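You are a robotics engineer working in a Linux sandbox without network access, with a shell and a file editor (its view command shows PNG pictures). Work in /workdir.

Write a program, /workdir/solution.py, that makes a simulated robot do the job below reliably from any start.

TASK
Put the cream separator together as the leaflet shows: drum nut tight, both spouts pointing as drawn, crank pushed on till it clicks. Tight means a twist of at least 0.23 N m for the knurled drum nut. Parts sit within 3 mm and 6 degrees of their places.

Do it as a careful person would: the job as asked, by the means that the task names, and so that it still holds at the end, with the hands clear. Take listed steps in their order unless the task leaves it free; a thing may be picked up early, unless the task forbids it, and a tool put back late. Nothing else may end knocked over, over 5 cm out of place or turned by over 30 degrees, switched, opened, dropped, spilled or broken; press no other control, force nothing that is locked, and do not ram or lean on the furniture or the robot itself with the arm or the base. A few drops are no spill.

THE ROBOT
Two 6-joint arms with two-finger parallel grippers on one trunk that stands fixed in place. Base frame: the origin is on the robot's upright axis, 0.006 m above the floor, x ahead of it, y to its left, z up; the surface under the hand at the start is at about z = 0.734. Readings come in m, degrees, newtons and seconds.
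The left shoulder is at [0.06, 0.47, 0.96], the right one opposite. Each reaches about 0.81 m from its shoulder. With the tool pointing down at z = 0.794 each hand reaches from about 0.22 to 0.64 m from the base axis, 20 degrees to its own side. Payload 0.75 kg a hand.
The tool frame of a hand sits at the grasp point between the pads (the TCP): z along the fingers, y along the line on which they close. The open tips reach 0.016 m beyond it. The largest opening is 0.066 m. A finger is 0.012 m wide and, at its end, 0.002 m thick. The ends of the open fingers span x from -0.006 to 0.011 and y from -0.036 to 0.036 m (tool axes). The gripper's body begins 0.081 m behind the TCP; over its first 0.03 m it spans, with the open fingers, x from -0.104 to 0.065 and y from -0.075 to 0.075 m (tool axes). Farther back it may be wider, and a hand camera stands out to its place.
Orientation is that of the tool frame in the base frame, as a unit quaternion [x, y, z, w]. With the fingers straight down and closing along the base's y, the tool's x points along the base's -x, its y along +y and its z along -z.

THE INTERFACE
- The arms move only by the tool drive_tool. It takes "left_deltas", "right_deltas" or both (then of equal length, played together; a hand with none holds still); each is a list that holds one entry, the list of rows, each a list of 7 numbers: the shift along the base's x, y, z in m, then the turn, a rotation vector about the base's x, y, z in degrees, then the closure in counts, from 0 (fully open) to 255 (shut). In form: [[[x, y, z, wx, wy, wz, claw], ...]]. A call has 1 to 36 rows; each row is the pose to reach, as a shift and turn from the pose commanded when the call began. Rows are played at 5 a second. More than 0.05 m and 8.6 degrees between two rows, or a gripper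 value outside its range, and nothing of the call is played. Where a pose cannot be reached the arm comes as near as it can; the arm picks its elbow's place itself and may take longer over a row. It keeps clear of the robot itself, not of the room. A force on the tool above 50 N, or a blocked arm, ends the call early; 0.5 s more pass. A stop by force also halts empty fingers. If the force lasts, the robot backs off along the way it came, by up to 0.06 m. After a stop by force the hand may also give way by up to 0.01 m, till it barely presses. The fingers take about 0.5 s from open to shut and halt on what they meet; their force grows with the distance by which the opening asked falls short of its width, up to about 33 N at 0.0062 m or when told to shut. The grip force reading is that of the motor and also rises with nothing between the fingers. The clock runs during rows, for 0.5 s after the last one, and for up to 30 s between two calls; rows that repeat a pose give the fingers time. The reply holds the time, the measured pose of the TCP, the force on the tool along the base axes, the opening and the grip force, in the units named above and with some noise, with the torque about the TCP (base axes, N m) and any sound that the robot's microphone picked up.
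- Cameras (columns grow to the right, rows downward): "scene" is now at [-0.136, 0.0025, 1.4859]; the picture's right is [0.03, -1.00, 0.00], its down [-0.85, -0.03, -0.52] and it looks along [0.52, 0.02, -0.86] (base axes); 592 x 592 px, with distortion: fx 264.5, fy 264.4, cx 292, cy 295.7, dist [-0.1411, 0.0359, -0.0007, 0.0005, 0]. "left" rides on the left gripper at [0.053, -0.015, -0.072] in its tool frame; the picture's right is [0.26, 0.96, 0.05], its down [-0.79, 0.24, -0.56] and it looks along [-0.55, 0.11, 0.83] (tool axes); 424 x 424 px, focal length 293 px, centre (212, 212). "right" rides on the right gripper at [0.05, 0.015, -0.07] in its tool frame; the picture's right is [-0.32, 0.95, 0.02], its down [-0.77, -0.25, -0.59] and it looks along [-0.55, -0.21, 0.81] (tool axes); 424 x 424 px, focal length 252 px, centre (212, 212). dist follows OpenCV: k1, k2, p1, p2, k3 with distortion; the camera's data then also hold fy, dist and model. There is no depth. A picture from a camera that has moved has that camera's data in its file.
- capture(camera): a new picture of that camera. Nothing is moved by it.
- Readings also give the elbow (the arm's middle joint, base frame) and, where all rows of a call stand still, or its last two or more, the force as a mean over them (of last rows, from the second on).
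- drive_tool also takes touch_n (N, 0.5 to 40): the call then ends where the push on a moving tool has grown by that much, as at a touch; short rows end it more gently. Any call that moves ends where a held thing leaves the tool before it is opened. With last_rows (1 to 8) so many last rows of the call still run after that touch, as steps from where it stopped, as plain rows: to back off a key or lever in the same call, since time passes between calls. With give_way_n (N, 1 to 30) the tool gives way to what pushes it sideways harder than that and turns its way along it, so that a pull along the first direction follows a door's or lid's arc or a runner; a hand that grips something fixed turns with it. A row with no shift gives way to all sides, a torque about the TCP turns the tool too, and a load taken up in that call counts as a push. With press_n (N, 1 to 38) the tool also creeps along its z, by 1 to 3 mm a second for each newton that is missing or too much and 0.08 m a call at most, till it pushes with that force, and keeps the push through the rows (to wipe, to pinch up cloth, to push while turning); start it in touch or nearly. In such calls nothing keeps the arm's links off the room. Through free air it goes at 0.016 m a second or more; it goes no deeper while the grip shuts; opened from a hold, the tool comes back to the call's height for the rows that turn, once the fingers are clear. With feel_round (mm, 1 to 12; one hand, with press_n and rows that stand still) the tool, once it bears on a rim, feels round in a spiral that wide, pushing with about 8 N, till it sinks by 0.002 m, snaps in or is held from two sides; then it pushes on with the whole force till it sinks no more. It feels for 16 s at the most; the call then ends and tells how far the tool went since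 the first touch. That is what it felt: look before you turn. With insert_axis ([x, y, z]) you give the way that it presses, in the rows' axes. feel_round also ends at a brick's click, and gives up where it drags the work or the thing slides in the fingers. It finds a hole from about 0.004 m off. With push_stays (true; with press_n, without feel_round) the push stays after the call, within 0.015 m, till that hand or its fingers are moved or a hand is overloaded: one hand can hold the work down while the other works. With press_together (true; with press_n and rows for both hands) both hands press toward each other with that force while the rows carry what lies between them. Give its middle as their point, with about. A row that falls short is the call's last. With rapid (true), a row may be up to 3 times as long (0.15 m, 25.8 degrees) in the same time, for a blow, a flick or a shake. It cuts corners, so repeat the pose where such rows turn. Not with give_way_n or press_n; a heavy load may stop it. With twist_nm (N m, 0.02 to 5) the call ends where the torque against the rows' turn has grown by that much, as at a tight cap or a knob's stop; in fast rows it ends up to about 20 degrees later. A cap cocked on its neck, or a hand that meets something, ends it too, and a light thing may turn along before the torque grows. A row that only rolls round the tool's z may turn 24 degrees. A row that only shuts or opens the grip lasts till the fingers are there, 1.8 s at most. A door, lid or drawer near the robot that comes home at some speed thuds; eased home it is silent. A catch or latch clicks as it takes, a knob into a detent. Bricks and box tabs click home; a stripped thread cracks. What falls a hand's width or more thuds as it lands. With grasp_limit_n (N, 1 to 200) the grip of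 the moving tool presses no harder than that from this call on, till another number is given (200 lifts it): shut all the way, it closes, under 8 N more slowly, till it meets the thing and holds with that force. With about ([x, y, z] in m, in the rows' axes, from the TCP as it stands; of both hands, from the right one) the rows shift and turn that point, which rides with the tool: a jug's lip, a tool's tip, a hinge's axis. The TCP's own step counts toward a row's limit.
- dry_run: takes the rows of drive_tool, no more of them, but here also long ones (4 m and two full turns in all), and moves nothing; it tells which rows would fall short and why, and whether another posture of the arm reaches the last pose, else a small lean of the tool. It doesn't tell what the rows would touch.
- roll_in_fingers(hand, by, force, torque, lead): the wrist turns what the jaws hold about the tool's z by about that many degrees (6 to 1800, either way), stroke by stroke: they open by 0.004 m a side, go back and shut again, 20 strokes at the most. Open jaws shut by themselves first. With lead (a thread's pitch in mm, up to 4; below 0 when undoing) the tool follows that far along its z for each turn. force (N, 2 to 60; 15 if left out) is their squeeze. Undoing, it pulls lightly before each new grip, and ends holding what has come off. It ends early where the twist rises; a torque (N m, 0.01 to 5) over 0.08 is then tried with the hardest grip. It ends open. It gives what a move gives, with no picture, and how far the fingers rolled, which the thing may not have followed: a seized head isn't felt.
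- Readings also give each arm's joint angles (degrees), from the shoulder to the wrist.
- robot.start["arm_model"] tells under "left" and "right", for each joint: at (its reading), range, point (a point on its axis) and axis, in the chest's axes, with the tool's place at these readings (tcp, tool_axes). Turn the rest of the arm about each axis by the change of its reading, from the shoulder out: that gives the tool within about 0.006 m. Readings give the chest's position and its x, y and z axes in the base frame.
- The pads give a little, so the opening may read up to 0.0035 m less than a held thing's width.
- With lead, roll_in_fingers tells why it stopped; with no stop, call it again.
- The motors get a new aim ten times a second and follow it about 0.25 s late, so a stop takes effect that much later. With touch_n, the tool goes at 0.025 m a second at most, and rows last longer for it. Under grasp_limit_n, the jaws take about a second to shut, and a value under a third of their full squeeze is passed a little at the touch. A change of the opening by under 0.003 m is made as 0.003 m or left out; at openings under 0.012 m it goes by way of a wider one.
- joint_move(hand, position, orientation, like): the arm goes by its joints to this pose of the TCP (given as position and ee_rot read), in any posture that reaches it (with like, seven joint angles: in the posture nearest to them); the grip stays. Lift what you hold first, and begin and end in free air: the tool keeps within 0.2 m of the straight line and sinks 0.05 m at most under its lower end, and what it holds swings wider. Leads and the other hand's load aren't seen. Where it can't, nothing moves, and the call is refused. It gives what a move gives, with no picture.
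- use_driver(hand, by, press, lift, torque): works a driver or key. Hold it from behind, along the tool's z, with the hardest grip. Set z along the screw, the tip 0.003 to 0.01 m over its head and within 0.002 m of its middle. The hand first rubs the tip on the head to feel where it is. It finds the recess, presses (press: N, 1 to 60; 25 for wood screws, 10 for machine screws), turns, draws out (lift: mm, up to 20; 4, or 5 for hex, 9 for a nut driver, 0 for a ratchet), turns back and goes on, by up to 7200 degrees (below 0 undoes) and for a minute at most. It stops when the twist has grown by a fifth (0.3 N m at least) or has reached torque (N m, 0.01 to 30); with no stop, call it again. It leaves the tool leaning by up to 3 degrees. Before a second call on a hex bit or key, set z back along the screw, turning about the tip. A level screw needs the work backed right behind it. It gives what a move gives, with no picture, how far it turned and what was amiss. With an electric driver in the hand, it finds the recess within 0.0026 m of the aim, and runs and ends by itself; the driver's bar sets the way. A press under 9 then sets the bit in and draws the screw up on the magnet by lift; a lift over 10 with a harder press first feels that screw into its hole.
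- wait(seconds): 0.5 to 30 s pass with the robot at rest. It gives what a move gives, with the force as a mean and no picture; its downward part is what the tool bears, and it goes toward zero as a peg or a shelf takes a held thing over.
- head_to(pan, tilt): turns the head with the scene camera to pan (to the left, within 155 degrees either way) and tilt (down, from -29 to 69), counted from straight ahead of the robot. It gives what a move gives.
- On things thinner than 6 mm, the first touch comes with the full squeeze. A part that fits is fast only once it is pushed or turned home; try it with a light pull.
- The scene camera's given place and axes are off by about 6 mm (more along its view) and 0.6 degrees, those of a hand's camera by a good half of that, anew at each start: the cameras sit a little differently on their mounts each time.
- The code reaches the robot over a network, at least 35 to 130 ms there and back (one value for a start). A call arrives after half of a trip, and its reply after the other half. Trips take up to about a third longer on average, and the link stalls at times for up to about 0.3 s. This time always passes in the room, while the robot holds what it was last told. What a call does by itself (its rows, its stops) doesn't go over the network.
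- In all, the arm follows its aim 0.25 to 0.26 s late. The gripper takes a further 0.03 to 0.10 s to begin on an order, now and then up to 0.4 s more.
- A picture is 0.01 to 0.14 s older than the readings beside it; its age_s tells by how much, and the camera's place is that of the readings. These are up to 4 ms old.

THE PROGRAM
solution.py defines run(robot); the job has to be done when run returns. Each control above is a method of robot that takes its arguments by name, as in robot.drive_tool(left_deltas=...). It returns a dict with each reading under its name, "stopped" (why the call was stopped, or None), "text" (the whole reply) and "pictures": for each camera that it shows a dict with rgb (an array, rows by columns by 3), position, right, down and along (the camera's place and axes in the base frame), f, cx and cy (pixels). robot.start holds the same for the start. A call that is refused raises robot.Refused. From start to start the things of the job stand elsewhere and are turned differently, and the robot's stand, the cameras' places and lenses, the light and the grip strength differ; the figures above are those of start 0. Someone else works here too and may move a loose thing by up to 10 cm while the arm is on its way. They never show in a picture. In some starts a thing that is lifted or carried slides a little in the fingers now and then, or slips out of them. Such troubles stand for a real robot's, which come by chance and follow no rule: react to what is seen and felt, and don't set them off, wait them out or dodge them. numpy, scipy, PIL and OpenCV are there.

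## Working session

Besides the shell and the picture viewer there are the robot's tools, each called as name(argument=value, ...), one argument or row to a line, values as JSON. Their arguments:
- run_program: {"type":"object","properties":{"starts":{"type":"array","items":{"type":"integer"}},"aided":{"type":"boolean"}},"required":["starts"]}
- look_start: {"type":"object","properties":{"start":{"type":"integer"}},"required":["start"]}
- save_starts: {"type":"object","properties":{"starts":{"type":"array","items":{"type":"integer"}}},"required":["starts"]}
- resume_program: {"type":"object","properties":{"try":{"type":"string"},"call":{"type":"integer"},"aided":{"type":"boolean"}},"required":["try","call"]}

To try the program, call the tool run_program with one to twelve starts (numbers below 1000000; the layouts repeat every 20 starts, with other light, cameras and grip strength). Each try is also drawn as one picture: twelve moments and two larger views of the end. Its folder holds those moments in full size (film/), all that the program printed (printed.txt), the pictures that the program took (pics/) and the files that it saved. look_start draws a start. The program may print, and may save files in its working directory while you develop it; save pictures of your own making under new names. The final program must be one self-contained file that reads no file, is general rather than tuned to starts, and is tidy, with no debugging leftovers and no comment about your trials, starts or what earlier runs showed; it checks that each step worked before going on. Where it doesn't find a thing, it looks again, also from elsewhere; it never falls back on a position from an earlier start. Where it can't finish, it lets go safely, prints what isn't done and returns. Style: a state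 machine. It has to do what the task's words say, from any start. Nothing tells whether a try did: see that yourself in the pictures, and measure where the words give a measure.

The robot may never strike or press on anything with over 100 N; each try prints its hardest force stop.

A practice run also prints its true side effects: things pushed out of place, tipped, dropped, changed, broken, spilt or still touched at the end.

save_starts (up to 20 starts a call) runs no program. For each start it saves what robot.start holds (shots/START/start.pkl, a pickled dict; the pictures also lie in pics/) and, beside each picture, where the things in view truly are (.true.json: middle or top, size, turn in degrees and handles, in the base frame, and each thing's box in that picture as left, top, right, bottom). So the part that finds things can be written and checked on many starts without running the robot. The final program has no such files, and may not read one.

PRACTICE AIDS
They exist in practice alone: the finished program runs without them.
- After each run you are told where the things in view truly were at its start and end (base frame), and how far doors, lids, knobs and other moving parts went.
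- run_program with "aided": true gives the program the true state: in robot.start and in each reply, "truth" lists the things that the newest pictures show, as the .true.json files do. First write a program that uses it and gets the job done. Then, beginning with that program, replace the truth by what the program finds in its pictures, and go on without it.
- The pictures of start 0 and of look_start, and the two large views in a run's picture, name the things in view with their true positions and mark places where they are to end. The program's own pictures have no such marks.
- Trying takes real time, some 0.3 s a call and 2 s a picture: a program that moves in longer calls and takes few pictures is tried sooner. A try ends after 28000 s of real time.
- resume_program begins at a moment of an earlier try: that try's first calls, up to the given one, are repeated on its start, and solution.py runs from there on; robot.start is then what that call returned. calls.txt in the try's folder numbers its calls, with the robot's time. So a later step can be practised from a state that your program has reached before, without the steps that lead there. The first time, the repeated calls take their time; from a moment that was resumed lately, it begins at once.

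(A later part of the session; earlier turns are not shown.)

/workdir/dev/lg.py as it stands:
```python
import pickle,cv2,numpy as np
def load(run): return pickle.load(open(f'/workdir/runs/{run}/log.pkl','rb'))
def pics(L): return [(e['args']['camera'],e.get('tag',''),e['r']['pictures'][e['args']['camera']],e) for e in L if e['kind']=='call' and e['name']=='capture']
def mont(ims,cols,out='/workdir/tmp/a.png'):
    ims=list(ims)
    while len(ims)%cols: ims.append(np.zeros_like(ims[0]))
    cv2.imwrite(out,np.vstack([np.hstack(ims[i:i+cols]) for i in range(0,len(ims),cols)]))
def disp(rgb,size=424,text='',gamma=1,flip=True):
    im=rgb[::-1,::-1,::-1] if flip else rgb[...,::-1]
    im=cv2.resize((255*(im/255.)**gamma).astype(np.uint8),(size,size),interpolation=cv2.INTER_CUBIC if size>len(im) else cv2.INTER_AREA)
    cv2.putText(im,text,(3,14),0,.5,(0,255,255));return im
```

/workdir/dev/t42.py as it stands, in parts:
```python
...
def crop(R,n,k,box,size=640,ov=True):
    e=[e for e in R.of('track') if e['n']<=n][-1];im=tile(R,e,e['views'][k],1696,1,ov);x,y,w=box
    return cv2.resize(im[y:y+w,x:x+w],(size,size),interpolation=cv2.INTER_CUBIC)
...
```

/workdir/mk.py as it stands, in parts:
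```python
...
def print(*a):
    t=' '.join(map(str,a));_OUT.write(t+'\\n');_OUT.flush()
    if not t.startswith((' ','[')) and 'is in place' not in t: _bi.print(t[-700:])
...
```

View /workdir/runs/049_start311/film.png

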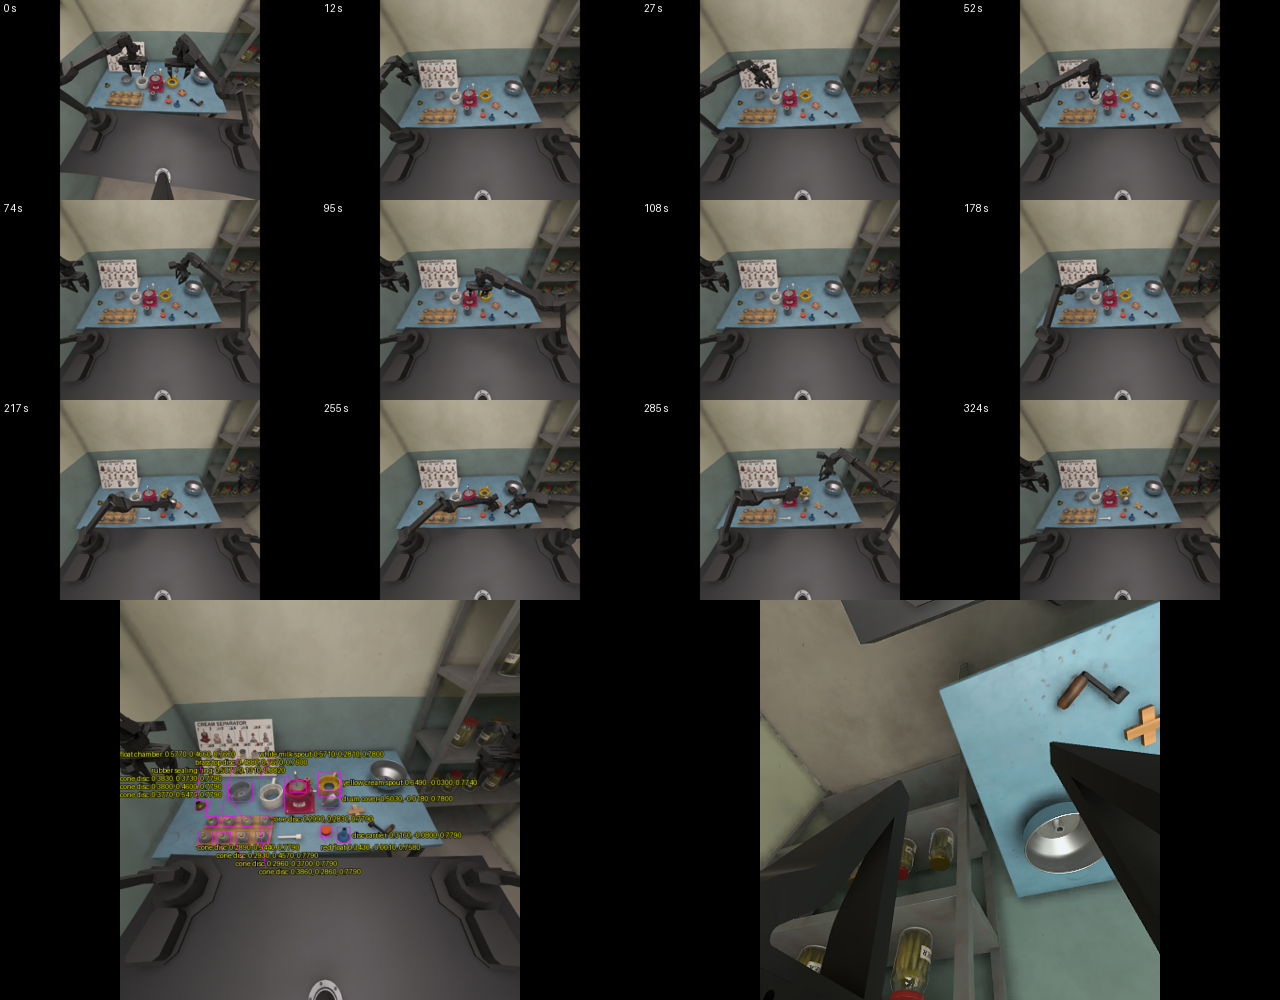

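```bash
cd /workdir && ls runs/049_start311 runs/049_start311/film; ls runs/049_start311/pics | head -100; cat runs/049_start311/printed.txt; cut -c1-150 runs/049_start311/calls.txt
```

```text
runs/049_start311:
calls.txt
film
film.png
pics
printed.txt
solution.py

runs/049_start311/film:
00_0s.png
01_12s.png
02_27s.png
03_52s.png
04_74s.png
05_95s.png
06_108s.png
07_178s.png
08_217s.png
09_255s.png
10_285s.png
11_324s.png
000_left.json
000_left.png
000_right.json
000_right.png
000_scene.json
000_scene.png
005_scene.json
005_scene.png
007_left.json
007_left.png
010_left.json
010_left.png
012_left.json
012_left.png
015_left.json
015_left.png
017_left.json
017_left.png
020_left.json
020_left.png
022_left.json
022_left.png
025_left.json
025_left.png
027_left.json
027_left.png
030_left.json
030_left.png
032_left.json
032_left.png
035_left.json
035_left.png
037_left.json
037_left.png
041_right.json
041_right.png
044_right.json
044_right.png
046_right.json
046_right.png
049_right.json
049_right.png
051_right.json
051_right.png
053_right.json
053_right.png
056_right.json
056_right.png
058_right.json
058_right.png
061_right.json
061_right.png
063_right.json
063_right.png
066_right.json
066_right.png
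068_right.json
068_right.png
071_right.json
071_right.png
076_left.json
076_left.png
078_left.json
078_left.png
081_left.json
081_left.png
093_left.json
093_left.png
109_left.json
109_left.png
111_right.json
111_right.png
113_left.json
113_left.png
116_right.json
116_right.png
118_left.json
118_left.png
127_left.json
127_left.png
144_right.json
144_right.png
145_left.json
145_left.png
151_left.json
151_left.png
152_right.json
152_right.png
161_left.json
161_left.png
162_right.json
162_right.png
164_right.json
164_right.png
167_left.json
167_left.png
grasp: the fingers are held back
Giving up: no hand can bring the ring to its place.
Not done: 1 x ring, 1 x carrier, 8 x disc, 1 x top disc, 1 x cover, 1 x nut, 1 x milk spout, 1 x cream spout, 1 x chamber, 1 x float, 1 x tank, 1 x plug, 1 x crank
1 1.7 s joint_move
2 4.0 s joint_move
3 5.1 s head_to
4 5.1 s capture
5 8.1 s drive_tool
6 8.2 s capture
7 11.5 s drive_tool
8 11.6 s capture
9 14.7 s drive_tool
10 14.8 s capture
11 20.3 s drive_tool
12 20.4 s capture
13 23.1 s drive_tool
14 23.2 s capture
15 26.7 s drive_tool
16 26.8 s capture
17 30.6 s drive_tool
18 30.6 s capture
19 34.4 s drive_tool
20 34.4 s capture
21 39.2 s drive_tool
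22 39.2 s capture
23 44.4 s drive_tool
24 44.4 s capture
25 47.6 s drive_tool
26 47.6 s capture
27 51.6 s drive_tool
28 51.6 s capture
29 55.8 s drive_tool
30 55.8 s capture
31 61.2 s drive_tool
32 63.3 s drive_tool
33 63.4 s capture
34 66.7 s drive_tool
35 66.8 s capture
36 70.3 s drive_tool
37 70.4 s capture
38 74.3 s drive_tool
39 74.4 s capture
40 76.3 s drive_tool
41 76.4 s capture
42 78.5 s drive_tool
43 78.6 s capture
44 81.0 s drive_tool
45 81.0 s capture
46 83.4 s drive_tool
47 83.4 s capture
48 88.2 s drive_tool
49 88.2 s capture
50 92.2 s drive_tool
51 92.2 s capture
52 94.6 s drive_tool
53 94.6 s capture
54 98.6 s drive_tool
55 98.6 s capture
56 101.8 s drive_tool
57 101.8 s capture
58 107.8 s drive_tool
59 142.3 s drive_tool
60 142.4 s capture
61 146.2 s drive_tool
62 146.3 s capture
63 168.8 s drive_tool
64 168.8 s capture
65 170.2 s drive_tool
66 171.4 s drive_tool
67 172.3 s drive_tool
68 173.5 s drive_tool
69 174.4 s drive_tool
70 175.8 s drive_tool
71 178.1 s drive_tool
72 186.2 s drive_tool
73 191.5 s drive_tool
74 191.6 s capture
75 192.8 s drive_tool
76 193.7 s drive_tool
77 194.7 s drive_tool
78 195.6 s drive_tool
79 196.6 s drive_tool
80 197.5 s drive_tool
81 198.5 s drive_tool
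82 200.7 s drive_tool
83 203.2 s wait
84 204.8 s drive_tool
85 207.0 s drive_tool
86 208.8 s drive_tool
87 216.8 s drive_tool
88 216.8 s capture
89 221.1 s drive_tool
90 221.2 s capture
91 224.8 s drive_tool
92 224.9 s capture
93 229.1 s drive_tool
94 229.2 s capture
95 237.2 s drive_tool
96 237.2 s capture
97 238.9 s drive_tool
98 240.0 s drive_tool
99 241.2 s drive_tool
100 242.1 s drive_tool
101 246.1 s drive_tool
102 248.1 s drive_tool
103 249.0 s joint_move
104 249.1 s capture
105 250.5 s drive_tool
106 251.8 s drive_tool
107 252.8 s drive_tool
108 253.8 s drive_tool
109 254.7 s drive_tool
110 255.7 s drive_tool
111 256.6 s drive_tool
112 257.6 s drive_tool
113 258.5 s drive_tool
114 259.9 s drive_tool
115 262.2 s drive_tool
116 270.2 s drive_tool
117 274.3 s drive_tool
118 279.8 s drive_tool
119 279.8 s capture
120 279.9 s capture
121 281.0 s drive_tool
122 282.3 s drive_tool
123 283.7 s drive_tool
124 285.0 s drive_tool
125 285.1 s capture
126 285.1 s capture
127 286.2 s drive_tool
128 287.2 s drive_tool
129 288.1 s drive_tool
130 289.1 s drive_tool
131 290.0 s drive_tool
132 291.4 s drive_tool
133 293.6 s drive_tool
134 295.5 s drive_tool
135 295.6 s capture
136 295.6 s capture
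137 298.8 s drive_tool
138 298.9 s capture
139 306.7 s drive_tool
140 306.8 s capture
141 317.0 s drive_tool
142 323.8 s drive_tool
```

```bash
cd /workdir && ./mk.py && python - <<'E'
from PIL import Image
import glob
fs=sorted(glob.glob('runs/049_start311/film/*.png'))[6:]
ims=[Image.open(f) for f in fs]
print(ims[0].size)
W=Image.new('RGB',(3*560,2*380))
for i,im in enumerate(ims):
    W.paste(im.crop((130,220,410,410)).resize((560,380),Image.LANCZOS),((i%3)*560,(i//3)*380))
W.save('tmp/a.png')
fs=sorted(glob.glob('runs/049_start311/pics/*.png'))[-18:]
W=Image.new('RGB',(6*300,3*300))
for i,f in enumerate(fs):
    W.paste(Image.open(f).resize((300,300),Image.LANCZOS),((i%6)*300,(i//6)*300))
print(fs)
W.save('tmp/b.png')
E
```

```text
(640, 400)
['runs/049_start311/pics/076_left.png', 'runs/049_start311/pics/078_left.png', 'runs/049_start311/pics/081_left.png', 'runs/049_start311/pics/093_left.png', 'runs/049_start311/pics/109_left.png', 'runs/049_start311/pics/111_right.png', 'runs/049_start311/pics/113_left.png', 'runs/049_start311/pics/116_right.png', 'runs/049_start311/pics/118_left.png', 'runs/049_start311/pics/127_left.png', 'runs/049_start311/pics/144_right.png', 'runs/049_start311/pics/145_left.png', 'runs/049_start311/pics/151_left.png', 'runs/049_start311/pics/152_right.png', 'runs/049_start311/pics/161_left.png', 'runs/049_start311/pics/162_right.png', 'runs/049_start311/pics/164_right.png', 'runs/049_start311/pics/167_left.png']
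```

View /workdir/tmp/a.png

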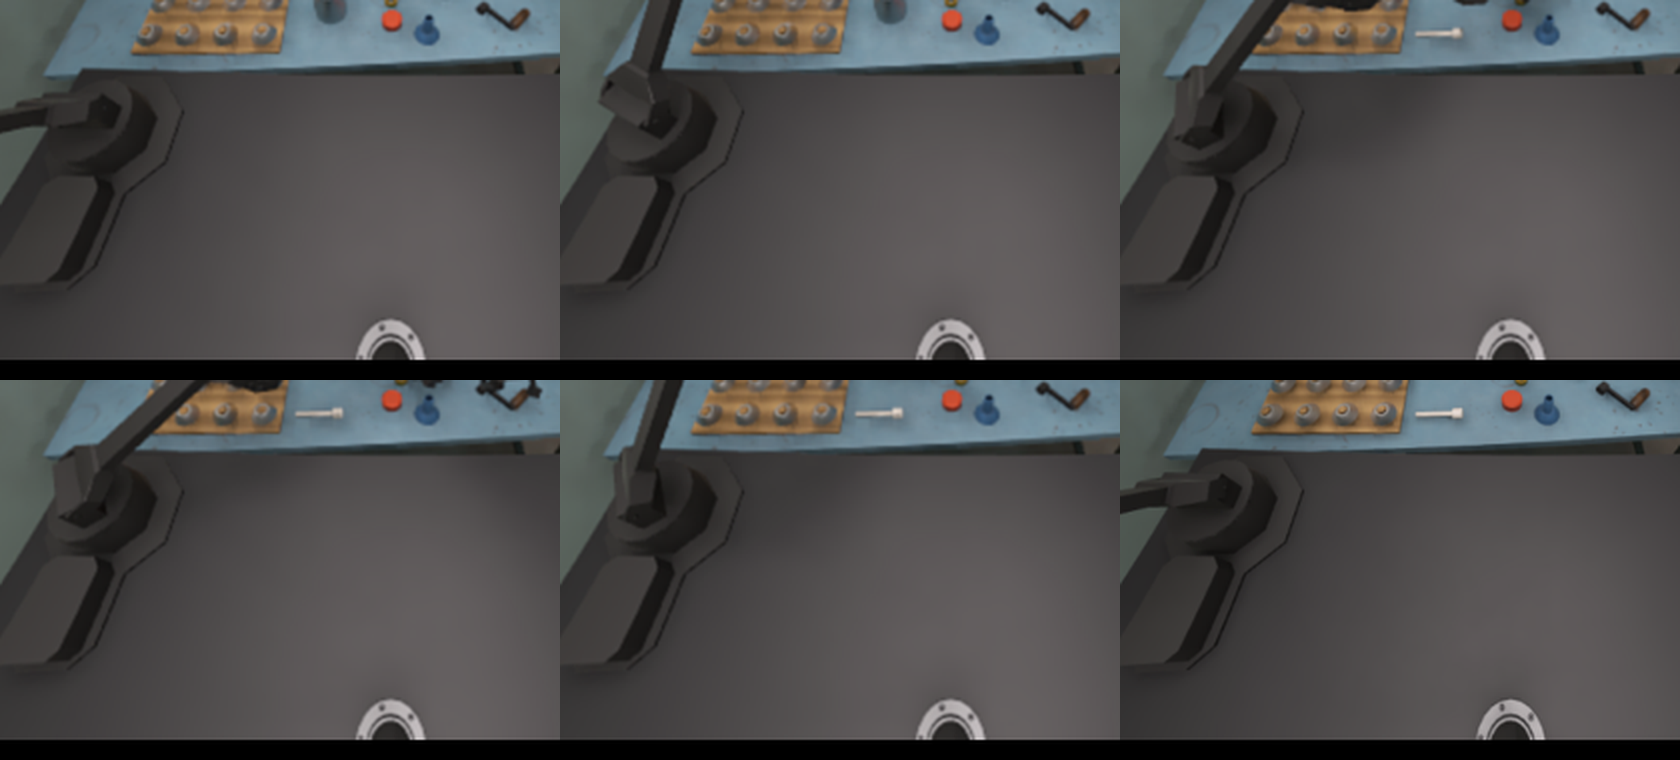

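View /workdir/tmp/b.png

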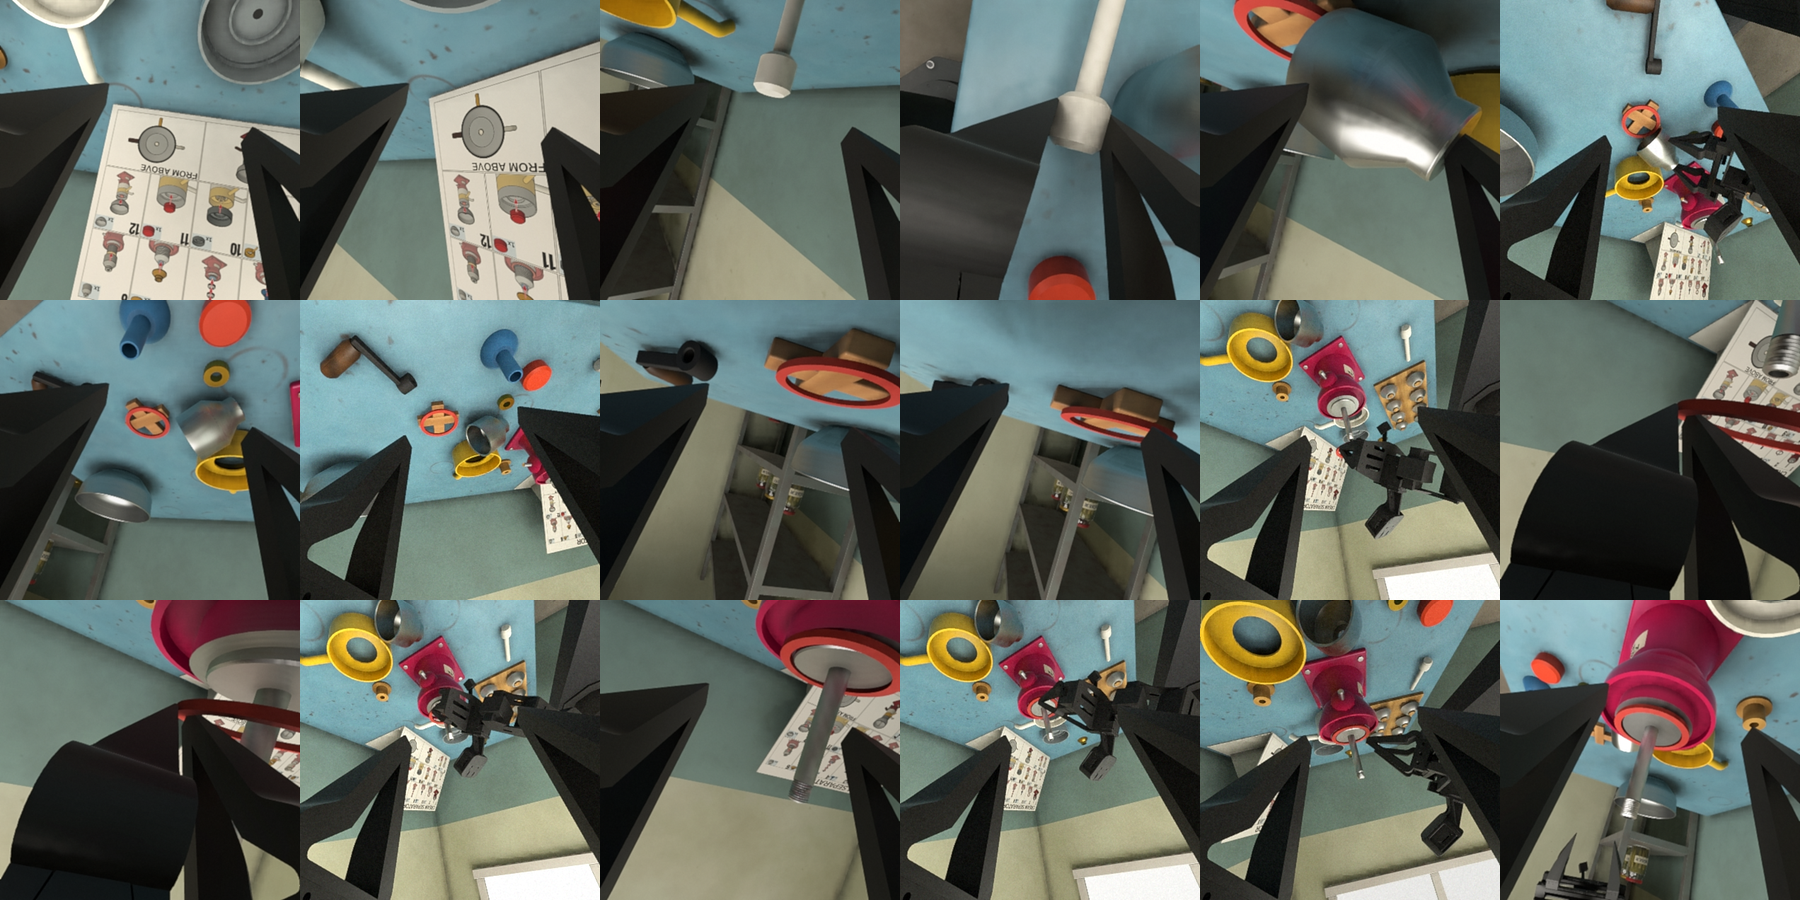

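```bash
cd /workdir && cat mk.py && cat dev/t21.py && cat dev/rp.py
```

```text
#!/usr/bin/env python
"""mk.py [-r RUN CALL [STATE]] [-u 'expr of job,state'] [-x extra.py] : builds a development solution.py"""
import sys,glob,pickle,zlib,base64,argparse
ap=argparse.ArgumentParser();ap.add_argument('-r',nargs='+',action='append');ap.add_argument('-u');ap.add_argument('-x');ap.add_argument('-v',action='store_true');a=ap.parse_args()
s=''.join(open(f).read() for f in sorted(glob.glob('/workdir/src/*.py')))+open('/workdir/dev/harness.py').read()
if not a.v: s+='''
import builtins as _bi
_OUT=open('out.txt','w')
def print(*a):
    t=' '.join(map(str,a));_OUT.write(t+'\\n');_OUT.flush()
    if not t.startswith((' ','[')) and 'is in place' not in t: _bi.print(t[-700:])
'''
if a.x: s+=open(a.x).read()
if a.u: s+='\n_UNTIL = lambda job, state: %s\n'%a.u
if a.r: s+='\n_RESUME = []\n'
for r in a.r or []:
    L=pickle.load(open(glob.glob('/workdir/runs/%s/log.pkl'%r[0])[0],'rb'));e=[e for e in L if e['kind']=='state' and e['n']==int(r[1])][0]
    t=[c['r']['time_s'] for c in L if c['kind'] in('call','start') and c['n']<=e['n'] and 'time_s' in c['r']][-1]
    s+='_RESUME.append(%r)\n'%((e['n'],r[2] if len(r)>2 else e['state'],base64.b64encode(zlib.compress(e['snap'])),t),);print(e['state'],e['done'],t)
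open('/workdir/solution.py','w').write(s);compile(s,'solution.py','exec')
"""offline survey on recorded runs: t21.py RUN:START ..."""
from rp import *
class Fake:
    Refused=KeyError
    def __init__(s,R):
        s.R=R;s.start=R.of('start')[0]['r'];s.caps=sorted(R.files);s.last=s.start
    def capture(s,camera):
        n=s.caps.pop(0);r=s.R.reply(n);assert camera in r['pictures'];return r
    def __getattr__(s,name):
        def f(**k): return s.R.reply(s.caps[0]-1)
        return f
def survey(name):
    R=Run(name);j=Job(Fake(R));sys.modules['rp']._JOB=j;print(j.survey().__name__);return R,j
if __name__=='__main__':
  ims=[]
  for name in sys.argv[1:]:
    import io,contextlib;f=io.StringIO();t0=time.process_time()
    with contextlib.redirect_stdout(f): R,j=survey(name)
    print(name,'%.0fs'%(time.process_time()-t0),re.sub(r'\[.*?\]|   find |\n','',f.getvalue().replace('\n','|')))
    w=j.world;b=w.one('body');print('   table',b.pose.local(w.bench.pose.p)*1e3,'%.1f'%heading(b.pose.R.T@w.bench.pose.R[:,0]),'leaflet',w.bench.pose.local(j.leaflet.pose.p)*1e3,'%.2f %.2f'%(j.leaflet.scale,w.scale))
    T={(t['name'],round(t['centre'][0],2),round(t['centre'][1],2)):t for n in sorted(R.files)[:27] for t in R.truth(n)}
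    print('   off',[(p.kind,round(d*1e3)) for p in w.parts if p.kind in STEPS and p.kind not in UNROUND for d in [min([np.linalg.norm(t['centre'][:2]-p.pose.p[:2]) for t in T.values() if {'disc':'cone','float':'red fl','tank':'tank','ring':'sealing'}.get(p.kind,p.kind) in t['name']],default=9.999)] if d>.003],Counter(STEPS)-Counter(p.kind for p in w.parts))
    o=Overview(R.reply(min(R.files))['pictures']['scene']);x,y=np.mgrid[.6:-.4:-0.005,.9:-.9:-0.005];b=w.bench
    im=o.colours(b.pose(np.dstack([x,y,0*x]))).astype(np.uint8)[...,::-1].copy()
    for v in (.65,-.65): im[::6,int((.9-v)/.005)]=(0,0,255)
    for v in (.455,-.275): im[int((.6-v)/.005),::6]=(0,0,255)
    for p in b.pose.local(j.leaflet.outline(o.pose.p,.02)[0]):
        e=b.pose.local(o.pose.p);q=e+(p-e)*e[2]/(e[2]-p[2]);cv2.circle(im,(int((.9-q[1])/.005),int((.6-q[0])/.005)),1,(0,255,0))
    cv2.imwrite('/workdir/tmp/ov_%s.png'%name.split(':')[1],im)

import resource;print('rss',resource.getrusage(0).ru_maxrss//1000)
import sys,glob,time,json,os,pickle,re
os.environ['OPENBLAS_NUM_THREADS']='1'
sys.path.insert(0,'/workdir/dev')
from lg import mont,disp
for _f in sorted(glob.glob('/workdir/src/*.py'))+['/workdir/dev/harness.py']: exec(compile(open(_f).read(),_f,'exec'))
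class Run:
    def __init__(s,name):
        s.dir=sorted(glob.glob('/workdir/runs/'+name.replace(':','_start')))[-1];s.L=pickle.load(open(s.dir+'/log.pkl','rb'))
        s.calls={e['n']:e for e in s.L if e['kind']=='call'};caps=[n for n,e in s.calls.items() if e['name']=='capture']
        fs=sorted((f for f in glob.glob(s.dir+'/pics/*.png')),key=lambda f:int(os.path.basename(f).split('_')[0]));s.files=dict(zip(caps[::-1],fs[::-1]))
    def rgb(s,n): return cv2.imread(s.files[n])[...,::-1].copy()
    def of(s,kind): return [e for e in s.L if e['kind']==kind]
    def reply(s,n):
        r=dict(s.calls[n]['r'])
        if n in s.files: r['pictures']={c:dict(p,rgb=s.rgb(n)) for c,p in r['pictures'].items()}
        return r
    def job(s,n,robot=None):
        e=[e for e in s.of('state') if e['n']<=n][-1];j=_loads(e['snap'],robot);globals()['_JOB']=j;return j
    def view(s,n,job):
        side=s.calls[n]['args']['camera'];a=job.arms[side=='right'];m=max(k for k in s.calls if k<n and k not in s.files)
        for b in job.arms: b.read(s.reply(m))
        p=s.reply(n)['pictures'][side];_RGB[id(p['rgb'])]=(n,p['rgb']);v=View(a,p);o=job.planner.other(a);v.blank(*o.spheres(o.q,o.opening));return v
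    def truth(s,n,name=''):
        return [t for t in s.calls[n]['r'].get('truth',[]) if name in t['name']]
def tile(run,e,vd,size=400,zoom=1.,every=True):
    v=View.__new__(View);v.rgb=run.rgb(vd['n']);v.size=np.array(v.rgb.shape[1::-1]);v.pose=Pose(vd['p'],vd['R']);v.focal=vd['f'];v.centre=vd['c'];v.free=np.unpackbits(vd['free'])[:v.rgb[...,0].size].reshape(v.rgb.shape[:2])>0
    p=Part(e['part'][0],Pose(*e['part'][1:]),e['scale']);others=[Part(k,Pose(a,R),1 if k=='leaflet' else e['scale']) for k,a,R,pl in e['parts']]
    return paint(v,p,others,size,zoom,'%d %s %s %d'%(vd['n'],vd['side'][0],p.kind,max(e['merits'])*100),every)
def paint(v,p,others,size=400,zoom=1.,text='',every=True):
    half=np.clip((max(p.solids[0].radius,.06 if p.kind=='crank' else 0)*1.3+.025)*v.focal/max(v.pose.local(p.middle)[2],.03)/zoom,20,212);c=np.clip(v.project(p.middle),half,424-half);k=size/2/half
    M=np.array([[-k,0,size/2+k*c[0]],[0,-k,size/2+k*c[1]]]);im=cv2.warpAffine((255*(v.rgb[...,::-1]/255.)**.8).astype(np.uint8),M,(size,size),flags=cv2.INTER_CUBIC)
    for ps,col in((others,(255,0,255)),([p],(0,255,0))) if every else ():
        if ps:
          for u in v.outline(ps,others+[p],spacing=max(2.5,7/k**.6))[1]@M[:,:2].T+M[:,2]: cv2.circle(im,tuple(map(int,np.round(u*16))),10,col,-1,cv2.LINE_AA,4)
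    cv2.putText(im,text,(3,14),0,.5,(0,255,255));return im
def layout(n): return _loads(open('/workdir/dev/w/%s.pkl'%n,'rb').read())
def topview(w,text='',k=360):
    im=np.full((int(.8*k),int(1.5*k),3),255,np.uint8);P=lambda p:np.c_[(.75-p[:,1])*k,(.98-p[:,0])*k].round().astype(int)
    col={'ring':(0,0,255),'carrier':(255,0,0),'top disc':(0,140,160),'cover':(80,80,80),'milk spout':(200,200,0),'cream spout':(0,220,255),'chamber':(0,160,0),'float':(255,0,255),'body':(0,0,150),'nut':(0,100,255),'plug':(150,0,100),'crank':(0,0,0)}
    for a in w.arms:
        for r in(.6,.7,.78): cv2.circle(im,P(a.shoulder[None])[0].tolist(),int(r*k),(230,210,210))
    for p in w.parts:
        for u in P(p.surface(.005)): cv2.circle(im,u.tolist(),1,col.get(p.kind,(190,190,190)),-1)
    cv2.rectangle(im,(0,0),im.shape[1::-1],0);cv2.putText(im,text,(4,16),0,.55,0);return im
```

```bash
cd /workdir && cat src/e_world*
```

```text
# ---------------------------------------------------------------- what is known of the room

def doubt(shift_mm, turn_degrees):
    """Standard deviations of a pose; each argument is one number, or one for each axis."""
    return np.r_[np.broadcast_to(shift_mm, 3) * MM, np.radians(np.broadcast_to(turn_degrees, 3))] + 1e-7


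ON_TABLE = doubt((20, 20, 0), (0, 0, 20))
ROUGH_CAMERA, STEADY_CAMERA = doubt(1.0, 0.3), doubt(0.3, 0.08)
SURE = 0.3  # the agreement with the pictures above which a part counts as found


class World:
    """The parts, their common scale, the table's height and the arms' errors, all fitted to the pictures."""

    def __init__(self, arms):
        self.arms = arms
        self.parts = []
        self.scale, self.table = 1.0, 0.74  # nominal, till they are measured
        self.room = [Part("robot", Pose(), 1.0)]  # what else is in the arms' way
        self.bench = None  # the table's top

    def one(self, kind):
        return next((part for part in self.parts if part.kind == kind), None)

    def area(self):
        """The middle and the half sizes of the stretch of table in which parts are looked for."""
        return (0.51, self.one("body").pose.p[1]), (0.34, 0.7)

    def laid(self, kind, xy, yaw=0.0):
        height = self.table + RESTS_AT.get(kind, 0) * MM * self.scale
        return Part(kind, Pose([xy[0], xy[1], height], turn(Z, yaw)), self.scale)

    def fit(self, views, loose, reaches, fixed=(), calibrate=False, hiding=None):
        """Moves the loose parts ({part: doubt}) and the cameras till the outlines lie on the edges."""
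        parts, hiding = [*loose, *fixed], self.parts if hiding is None else hiding
        moved = np.zeros(6 * len(loose))
        shared = 36 if calibrate else 0
        size = shared + 6 * len(loose)
        sigma = np.concatenate([Arm.DOUBT, Arm.DOUBT, [0.05, 0.02]] * calibrate + [*loose.values(), []])
        for reach in reaches:
            wanted = np.concatenate([-self.arms[0].errors, -self.arms[1].errors, [0, 0]] * calibrate + [-moved])
            terms = [self.terms(view, parts, hiding, len(loose), shared, reach) for view in views]
            left = [term[2] for term in terms]
            for _ in range(4):
                normal, right, own = np.diag(sigma ** -2.0), wanted / sigma ** 2, []
                for view, (lens, rest, offset, weight), residual in zip(views, terms, left):
                    w = weight / (1 + (residual / (0.3 * reach)) ** 2) ** 2
                    cross = (lens.T * w) @ rest
                    pull = lens.T @ (w * offset) + (view.anchor - view.nudge) / view.doubt ** 2
                    solved = np.linalg.solve((lens.T * w) @ lens + np.diag(view.doubt ** -2.0), np.c_[pull, cross])
                    normal = normal + (rest.T * w) @ rest - cross.T @ solved[:, 1:]
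                    right = right + rest.T @ (w * offset) - cross.T @ solved[:, 0]
                    own.append(solved)
                step = np.linalg.solve(normal, right) if size else right
                nudges = [solved[:, 0] - solved[:, 1:] @ step for solved in own]
                left = [term[2] - term[0] @ nudge - term[1] @ step for term, nudge in zip(terms, nudges)]
            if calibrate:
                self.recalibrate(step[:shared])
            moved += step[shared:]
            for part, move in zip(loose, step[shared:].reshape(-1, 6)):
                part.pose = part.pose.turned(spin(move[3:])).shifted(move[:3])
            for view, nudge in zip(views, nudges):
                view.nudge = view.nudge + nudge
                view.locate()

    def terms(self, view, parts, hiding, count, shared, reach):
        """One view's edge offsets, and their derivatives by its camera's pose and by all other unknowns."""
        points, pixels, normals, owner = view.outline(parts, hiding)
        offset, weight = view.edges(pixels, normals, reach) if len(points) else (np.zeros(0), np.zeros(0))
        pull = view.pull(points, normals)
        lens = -np.c_[pull, np.cross(points - view.pose.p, pull)]
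        rest = np.zeros((len(points), shared + 6 * count))
        origin = np.array([part.pose.p for part in parts])[owner]
        rows = np.flatnonzero(owner < count)
        columns = shared + 6 * owner[rows, None] + np.arange(6)
        rest[rows[:, None], columns] = np.c_[pull, np.cross(points - origin, pull)][rows]
        if shared:
            k = 17 * self.arms.index(view.arm)
            rest[:, k:k + 17] = lens @ view.arm.eye_jacobian(view.q)
            rest[:, 34] = (pull * (points - origin * [1, 1, 0] - Z * self.table)).sum(1)
            rest[:, 35] = pull[:, 2]
        return lens, rest, offset, weight

    def recalibrate(self, step):
        for k, arm in enumerate(self.arms):
            arm.errors = arm.errors + step[17 * k:17 * k + 17]
        self.scale *= 1 + step[34]
        for part in self.parts:
            part.scale = self.scale
            part.pose = part.pose.shifted(Z * (step[35] + step[34] * (part.pose.p[2] - self.table)))
        self.table += step[35]

    def find_body(self, views, guess):
        """Calibrates both arms on the bolted body, which the scene camera has placed roughly.
        Returns its agreement with the pictures."""
        body = self.laid("body", guess)
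        self.parts, body.place = [body], "machine"
        body.solids = SHAPES["body"][:1]
        views = [view for view in views if view.shows(view.project(body.point([(0, 0, 40), (0, 0, 130)]))).all()]
        if not views:
            return 0.0
        for width in (44, 14):
            shifts = [self.slide(view, body, width) for view in views]
            self.absorb(views, body, shifts)
        self.fit(views, {body: ON_TABLE}, (6, 5, 4), calibrate=True)
        body.solids = SHAPES["body"]
        turned = [body.at(Pose(body.pose.p, turn(Z, yaw))) for yaw in np.arange(-45, 45, 1.5)]
        body.pose = turned[np.argmax(self.agreement(views, turned, 1.5))].pose
        self.fit(views, {body: ON_TABLE}, (6, 5, 4, 3, 3, 2, 2), calibrate=True)
        return self.agreement(views, [body], 0.7)[0]

    def slide(self, view, body, width):
        """Where the body's foot and top lie in the picture: its outline is tried at all shifts up to width."""
        _, pixels, normals, _ = view.outline([body], spacing=7)
        field = view.grain(width / 20 + 0.5)
        marks = view.project(body.point([(0, 0, 30), (0, 0, 170)]))
        pivot = marks.mean(0)
        steps = np.linspace(-width, width, 37)
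        shifts = np.stack(np.meshgrid(steps, steps), -1).reshape(-1, 1, 2).astype(np.float32)
        best = (-1, marks)
        for zoom in 1 + width / 600 * np.linspace(-1, 1, 5):
            for cant in width / 12 * np.linspace(-1, 1, 3):
                R = turn(Z, cant)[:2, :2]
                moved = ((pixels - pivot) @ R.T * zoom + pivot).astype(np.float32)
                wanted = doubled(normals @ R.T).ravel().astype(np.float32)
                score = sample(field, moved + shifts).reshape(len(shifts), -1) @ wanted
                if score.max() > best[0]:
                    best = (score.max(), (marks - pivot) @ R.T * zoom + pivot + shifts[score.argmax()])
        return best[1]

    def absorb(self, views, body, marks):
        """Explains where the body's foot and top were seen by the arms' errors and the body's place."""
        sigma = np.r_[Arm.DOUBT, Arm.DOUBT, 0.04, 0.01, 0.02, 0.02]
        for tolerance in (30, 15, 8, 4, 3, 3):
            points = np.repeat(body.point([(0, 0, 30), (0, 0, 170)]), 2, axis=0)
            normal = np.diag(sigma ** -2.0)
            right = -np.r_[self.arms[0].errors, self.arms[1].errors, self.scale - 1, 0, 0, 0] / sigma ** 2
            for view, seen in zip(views, marks):
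                pull = view.pull(points, np.tile(np.eye(2), (2, 1)))
                rows, k = np.zeros((4, 38)), 17 * self.arms.index(view.arm)
                rows[:, k:k + 17] = -np.c_[pull, np.cross(points - view.pose.p, pull)] @ view.arm.eye_jacobian(view.q)
                rows[:, 34:] = np.c_[pull[:, 2] * (points[:, 2] - self.table), pull[:, 2], pull[:, :2]]
                miss = (seen - view.project(points[::2])).ravel()
                weight = 0.25 / (1 + (miss @ miss) / (2 * tolerance ** 2)) ** 2
                normal, right = normal + weight * rows.T @ rows, right + weight * rows.T @ miss
            step = np.linalg.solve(normal, right)
            self.recalibrate(step)
            body.pose = body.pose.shifted([step[36], step[37], 0])
            for view in views:
                view.locate()

    def agreement(self, views, candidates, blur, others=()):
        """For each candidate, how well the pictures' edges run along its outline (0 by chance, 1 at best)."""
        total = np.zeros((len(candidates), 2))
        for view in views:
            field = view.grain(blur)
            for k, part in enumerate(candidates):
                _, pixels, normals, _ = view.outline([part], others, 5)
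                if len(pixels):
                    total[k] += (sample(field, pixels[None])[0] * doubled(normals)).sum(), len(pixels)
        return total[:, 0] / (total[:, 1] + 10)

    def missing(self, kinds):
        return Counter(kinds) - Counter(part.kind for part in self.parts if part.place != "lost")

    def find(self, kinds, views, centre, span, least, fallen=SHAPES):
        """Looks for parts of these kinds on the table within span of centre, and enters the best matches."""
        wanted, found = Counter(kinds), []
        tried = [(self.settle(part, views, kind in fallen), part)
                 for kind in wanted for model in self.models(kind, kind in fallen)
                 for part in self.candidates(model, views, centre, span)[:wanted[kind] + max(5, 24 // len(wanted))]]
        for kind in wanted:
            note(kind="find", what=kind, tried=sorted([(round(m, 2), np.round(p.pose.p[:2], 3)) for m, p in tried if p.kind == kind], key=lambda o: -o[0]))
        for merit, part in sorted(tried, key=lambda option: -option[0]):
            if merit > least and wanted[part.kind] and self.apart(part, found):
                found.append(part)
                wanted[part.kind] -= 1
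        self.parts += found
        return found

    def renew(self, views, rounds):
        """Finds all the loose parts anew. One that doesn't show is kept, unless another is found in its place."""
        old = [part for part in self.parts if part.place in ("table", "lost") and part.kind in rounds[-1][0]]
        self.parts = [part for part in self.parts if part not in old]
        new = [part for kinds, least in rounds
               for part in self.find(self.missing(kinds), views, *self.area(), max(least, 0.38))]
        self.parts += [part for part in old if self.missing(rounds[-1][0])[part.kind] and self.apart(part, new)]

    def apart(self, part, others):
        return all(np.linalg.norm((part.pose.p - other.pose.p)[:2]) > self.spacing(part.kind, other.kind)
                   for other in others)

    def models(self, kind, fallen):
        """A part as it is laid out, and, if it may have been moved, as it lies elsewhere: last on the bare table."""
        return [self.laid(kind, (0, 0))] + [Part(kind, Pose(Z * self.table + pose.p * self.scale, pose.R), self.scale)
                                            for pose in LIES.get(kind, []) if fallen]

    def candidates(self, model, views, centre, span):
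        """Parts at the places where the pictures hint at one, the likeliest first."""
        x, y = np.meshgrid(*(c + np.arange(-s, s, 4 * MM) for c, s in zip(centre, span)), indexing="ij")
        places = np.c_[x.ravel(), y.ravel(), np.zeros(x.size)]
        kind = model.kind
        if kind == "crank" or model.pose.axis[2] < 0.5:
            score, turns = self.footprint_votes(views, model, places, x.shape)
        else:
            tall = [part for part in self.parts if part.solids[0].radius > 0.05 or part.place == "hand"]
            votes = sum(view.votes(model, places, tall) for view in views)
            score, turns = votes[:, 0] / (votes[:, 1] + 0.3), np.broadcast_to(np.eye(3), (x.size, 3, 3))
        score[self.bench.distance(places + Z * self.table) > 0.01] = 0
        for part in self.parts:
            if part.place == "table" and part.kind in FOOTPRINT:
                away = np.linalg.norm(places[:, :2] - part.pose.p[:2], axis=1)
                score[away < self.spacing(kind, part.kind)] = 0
                score[away < 0.03] *= 1 + ((kind, part.kind) == ("plug", "stand"))
        grid = score.reshape(x.shape).astype(np.float32)
        peaks = np.flatnonzero((grid == cv2.dilate(grid, np.ones((7, 7)))) & (grid > 0.4 * grid.max()))
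        return [model.at(Pose(model.pose.p + places[k], turns[k])) for k in peaks[np.argsort(-score[peaks])]]

    def spacing(self, a, b):
        """How near two things of these kinds can stand to each other."""
        if {a, b} == {"plug", "stand"}:
            return -1
        return (FOOTPRINT.get(a, 10) + FOOTPRINT.get(b, 10) - 12) * MM * self.scale

    def footprint_votes(self, views, model, places, shape):
        """Matches the dark crank on either face, or the white plug, at any turn against the table seen from above."""
        tint, sign, flips = ([0, 1, 1], -1, (0, 180)) if model.kind == "crank" else ([1, 0, 0], 1, [0])
        points = places + model.pose.p
        layers = []
        for view in views:
            pixels, sight = view.project(points), view.pose.p - points
            seen = view.shows(pixels) & (unit(sight)[:, 2] > 0.5)
            if seen.any():
                light = np.log(sample(view.tones, pixels.reshape(*shape, 2)) @ tint).ravel()
                layers.append([(light - np.median(light[seen])) * seen, seen] * unit(sight)[:, 2] ** 4)
        total, weight = np.sum(layers, axis=0) if layers else np.zeros((2, len(places)))
        contrast = np.clip(sign * total / (weight + 1e-3), 0, 0.5).reshape(shape).astype(np.float32)
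        cells = np.c_[np.mgrid[-34:35, -34:35].reshape(2, -1).T, np.zeros(69 * 69)] * 4 * MM
        turns = np.array([turn(Z, yaw) @ turn(X, flip) @ model.pose.R for yaw in range(0, 360, 6) for flip in flips])
        scores = []
        for R in turns:
            gap = model.at(Pose(R=R)).distance(cells + Z * 3 * MM).reshape(69, 69)
            inside, border = gap < MM, (gap > 4 * MM) & (gap < 11 * MM)
            scores.append(cv2.filter2D(contrast, -1, inside / inside.sum() - border / border.sum()).ravel())
        return np.max(scores, axis=0), turns[np.argmax(scores, axis=0)]

    def best_views(self, part, views, count=5):
        sizes = [len(view.outline([part], self.parts, 8)[0]) for view in views]
        return [views[k] for k in np.argsort(sizes)[::-1][:count] if sizes[k]]

    def settle(self, part, views, fallen):
        """Fits a part on the table to the pictures that show it best; returns its agreement with them."""
        views = [copy(view) for view in self.best_views(part, views)]
        if not views:
            return 0.0
        if part.kind in SPOUTS:
            part.solids = SHAPES[part.kind][:1]
            self.fit(views, {part: ON_TABLE}, (6, 4, 3))
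            self.swing(part, views, range(0, 360, 3), 2.0)
        self.fit(views, {part: ON_TABLE}, (6, 4, 3))
        flat, merit = part.pose, self.agreement(views, [part], 0.7, self.parts)[0]
        likeness = self.likeness(part, views)

        def leans(pose):
            lowest = part.at(pose).surface()[:, 2].min() - self.table
            return abs(lowest - 5 * MM) < 10 * MM and angle(pose.axis, flat.axis) > 3

        if fallen and 0.2 < merit * likeness < 0.65:
            guesses = self.scatter(part, views, flat, doubt(5, (9, 9, 4)))
            leaning = self.track(part, views, doubt(5, 8), guesses, allowed=leans) - 0.1
            merit, part.pose = max((merit, flat), (leaning, part.pose), key=lambda option: option[0])
        return merit * likeness

    def swing(self, spout, views, turns, blur):
        """Turns a spout by that of these angles at which its pipe suits the pictures best; returns the agreement."""
        pipes = [pipe(spout.at(spout.pose @ Pose(R=turn(Z, by)))) for by in turns]
        spout.solids = SHAPES[spout.kind][:1]
        merits = self.agreement(views, pipes, blur, [spout, *self.machine()])
        spout.pose, spout.solids = pipes[merits.argmax()].pose, SHAPES[spout.kind]
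        return merits.max()

    def likeness(self, part, views):
        """1 where the pictures show the part's colour on its surface, less the more they differ from it."""
        points, tones = part.surface(0.006), []
        for view in views:
            seen = points[view.shows(view.project(points))]
            for other in {part, *self.parts}:
                seen = seen[~other.hides(seen, view.pose.p)]
            if len(seen):
                tones += list(2 * np.log(sample(view.tones, view.project(seen)[None])[0]))
        if not tones:
            return 0.0
        hue = np.median(np.array(tones) @ [[1, 0], [-1, -1], [0, 1]], axis=0)
        wanted = np.array(HUES.get(part.kind, (0, 0)))
        miss = min(np.linalg.norm(hue - wanted * strength) for strength in (0.7, 1, 1.3))
        return float(np.exp(-0.5 * (max(0, miss - 0.2) / 0.15) ** 2))

    def add_holders(self, views):
        """Enters what the parts rest on."""
        discs = [part for part in self.parts if part.kind == "disc"]
        if len(discs) > 4:
            places = np.array([disc.pose.p[:2] for disc in discs])
            along = np.linalg.svd(places - places.mean(0))[2][0]
            self.parts.append(self.laid("board", places.mean(0), heading(along) + 90))
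            self.parts += [self.laid("peg", place) for place in places]
        if self.one("ring"):
            crosses = [self.laid("cross", self.one("ring").pose.p, yaw) for yaw in range(0, 90, 15)]
            near = self.best_views(crosses[0], views, 3)
            for cross in crosses:
                self.fit(near, {cross: ON_TABLE}, (6, 4, 3), [self.one("ring")])
            self.parts.append(crosses[np.argmax(self.agreement(near, crosses, 0.7, self.parts))])

    def machine(self):
        return [part for part in self.parts if part.place == "machine"]

    def track(self, part, views, sigma, guesses, fixed=(), allowed=lambda pose: True):
        """Fits one part from the most promising of the guessed poses; returns its agreement with the pictures."""
        others = [other for other in self.parts
                  if other is not part and np.linalg.norm(other.middle - part.middle) < 0.3]
        still = [view.frozen() for view in views]
        results = [(-1.0, guesses[0])]
        for guess in guesses:
            part.pose = guess
            self.fit(still, {part: sigma}, (4, 3, 2), hiding=others)
            if allowed(part.pose):
                results.append((self.agreement(still, [part], 0.7, others)[0], part.pose))
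        merit, part.pose = max(results, key=lambda result: result[0])
        if fixed and merit > 0:
            self.fit(views, {part: sigma}, (3, 2), fixed, hiding=others)
            merit = self.agreement(views, [part], 0.7, others)[0]
        note(kind="track", part=part, views=views, merits=[merit] + [result[0] for result in results[1:]], guess=guesses[0])
        return merit

    def scatter(self, part, views, frame, sigma, count=4):
        """The part's pose, and the few others that suit the pictures best among many random moves in this frame."""
        outlines = []
        for view in views:
            points, _, normals, _ = view.outline([part], self.parts, 7)
            if len(points):
                outlines.append((view, np.float32(frame.local(points)), np.float32(doubled(normals).ravel())))

        def merits(moves, blur):
            total, turns = np.zeros(len(moves)), Rotation.from_rotvec(moves[:, 3:]).as_matrix()
            for view, points, normals in outlines:
                lens = view.pose.inv() @ frame
                c = (lens.R @ turns).astype(np.float32) @ points.T + lens(moves[:, :3]).astype(np.float32)[..., None]
                pixels = (c[:, :2] * view.focal / np.maximum(c[:, 2:], 0.01)).transpose(0, 2, 1)
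                total += sample(view.grain(blur), pixels + np.float32(view.centre)).reshape(len(moves), -1) @ normals
            return total

        random = np.random.default_rng(0)
        moves = random.normal(size=(5000, 6)) * sigma * random.uniform(0.2, 1, (5000, 1))
        moves = moves[np.argsort(-merits(moves, 3.0))[:24]]
        for blur, size in ((2.5, 1.2), (2.0, 0.8), (1.5, 0.5), (1.0, 0.3)):
            steps = random.normal(size=(len(moves), 60, 6)) * np.minimum(sigma, doubt(size, 1.5 * size))
            tried = moves[:, None] + steps * np.linspace(0, 1, 60)[:, None] ** 0.5
            scores = merits(tried.reshape(-1, 6), blur).reshape(len(moves), -1)
            moves = tried[np.arange(len(moves)), scores.argmax(1)]
        poses = [part.pose]
        for move in moves[np.argsort(-scores.max(1))]:
            pose = frame @ Pose(move[:3], spin(move[3:])) @ frame.inv() @ part.pose
            if all(np.linalg.norm(pose.p - other.p) > MM or angle(pose.axis, other.axis) > 2 for other in poses):
                poses.append(pose)
        return poses[:count + 1]
```

```bash
cd /workdir && ./mk.py -u 'job.done>18'
```

```text
(no output)
```

run_program(
  starts=[311,315],
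)

```text
start 311: the program ran to its end; ended at 1526 s after 865 calls; force stops 0; side effects: none; picture: runs/050_start311/film.png
truly, at the start (base frame, m): rubber sealing ring middle [0.458, -0.129, 0.76], turned 72.0 degrees; disc carrier middle [0.316, -0.08, 0.779], turned -137.0 degrees; cone disc middle [0.289, 0.544, 0.779], turned 151.0 degrees; cone disc middle [0.293, 0.457, 0.779], turned 18.0 degrees; cone disc middle [0.296, 0.37, 0.779], turned -35.0 degrees; cone disc middle [0.299, 0.283, 0.779], turned -19.0 degrees; cone disc middle [0.377, 0.547, 0.779], turned -163.0 degrees; cone disc middle [0.38, 0.46, 0.779], turned 70.0 degrees; cone disc middle [0.383, 0.373, 0.779], turned 12.0 degrees; cone disc middle [0.386, 0.286, 0.779], turned 20.0 degrees; brass top disc middle [0.488, 0.667, 0.76], turned 132.0 degrees; drum cover middle [0.376, 0.142, 0.784], turned 94.0 degrees; white milk spout middle [0.571, 0.281, 0.78], turned 95.0 degrees; yellow cream spout middle [0.608, -0.038, 0.774], turned 75.0 degrees; float chamber middle [0.577, 0.466, 0.767], turned -27.0 degrees; red float middle [0.343, -0.001, 0.758], turned 120.0 degrees
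truly, at the end (base frame, m): white milk spout middle [0.504, 0.175, 0.898], turned -178.0 degrees; yellow cream spout middle [0.463, 0.13, 0.954], turned -88.0 degrees; float chamber middle [0.506, 0.132, 0.997], turned -35.0 degrees; milk tank middle [0.507, 0.132, 1.057], turned -106.0 degrees; white tap plug middle [0.507, 0.132, 1.074], turned -118.0 degrees; crank handle middle [0.369, -0.262, 0.758], turned -155.0 degrees; ring rest middle [0.452, -0.129, 0.752], turned -83.0 degrees; plug holder middle [0.663, 0.107, 0.764], turned -70.0 degrees
wall 1934 cpu 99 calls 865

start 315: the program ran to its end; ended at 1721 s after 863 calls; force stops 0; side effects: none; picture: runs/050_start315/film.png
truly, at the start (base frame, m): rubber sealing ring middle [0.387, -0.33, 0.761], turned 110.0 degrees; disc carrier middle [0.277, -0.195, 0.779], turned -161.0 degrees; cone disc middle [0.357, 0.466, 0.779], turned 176.0 degrees; cone disc middle [0.361, 0.383, 0.779], turned 51.0 degrees; cone disc middle [0.364, 0.3, 0.779], turned 163.0 degrees; cone disc middle [0.367, 0.217, 0.779], turned -176.0 degrees; cone disc middle [0.44, 0.47, 0.779], turned 91.0 degrees; cone disc middle [0.444, 0.387, 0.779], turned -137.0 degrees; cone disc middle [0.447, 0.303, 0.779], turned 160.0 degrees; cone disc middle [0.45, 0.22, 0.779], turned -104.0 degrees; brass top disc middle [0.403, 0.11, 0.761], turned 97.0 degrees; drum cover middle [0.6, 0.013, 0.784], turned -100.0 degrees; white milk spout middle [0.675, -0.165, 0.781], turned -140.0 degrees; yellow cream spout middle [0.587, 0.204, 0.774], turned -143.0 degrees; float chamber middle [0.605, 0.518, 0.767], turned 77.0 degrees; red float middle [0.548, 0.422, 0.759], turned -122.0 degrees
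truly, at the end (base frame, m): white milk spout middle [0.495, 0.099, 0.893], turned 177.0 degrees; yellow cream spout middle [0.452, 0.061, 0.947], turned -93.0 degrees; float chamber middle [0.492, 0.058, 0.988], turned -1.0 degrees; red float middle [0.548, 0.422, 0.759], turned -122.0 degrees; milk tank middle [0.549, -0.371, 0.791], turned 79.0 degrees; white tap plug middle [0.405, -0.01, 0.804], turned 98.0 degrees; crank handle middle [0.433, -0.172, 0.759], turned 150.0 degrees; drying board middle [0.404, 0.343, 0.77], turned -88.0 degrees; ring rest middle [0.386, -0.326, 0.753], turned -83.0 degrees
Giving up: no hand can bring the float to its place.
Not done: 1 x float, 1 x tank, 1 x plug, 1 x crank
wall 2085 cpu 138 calls 863
```

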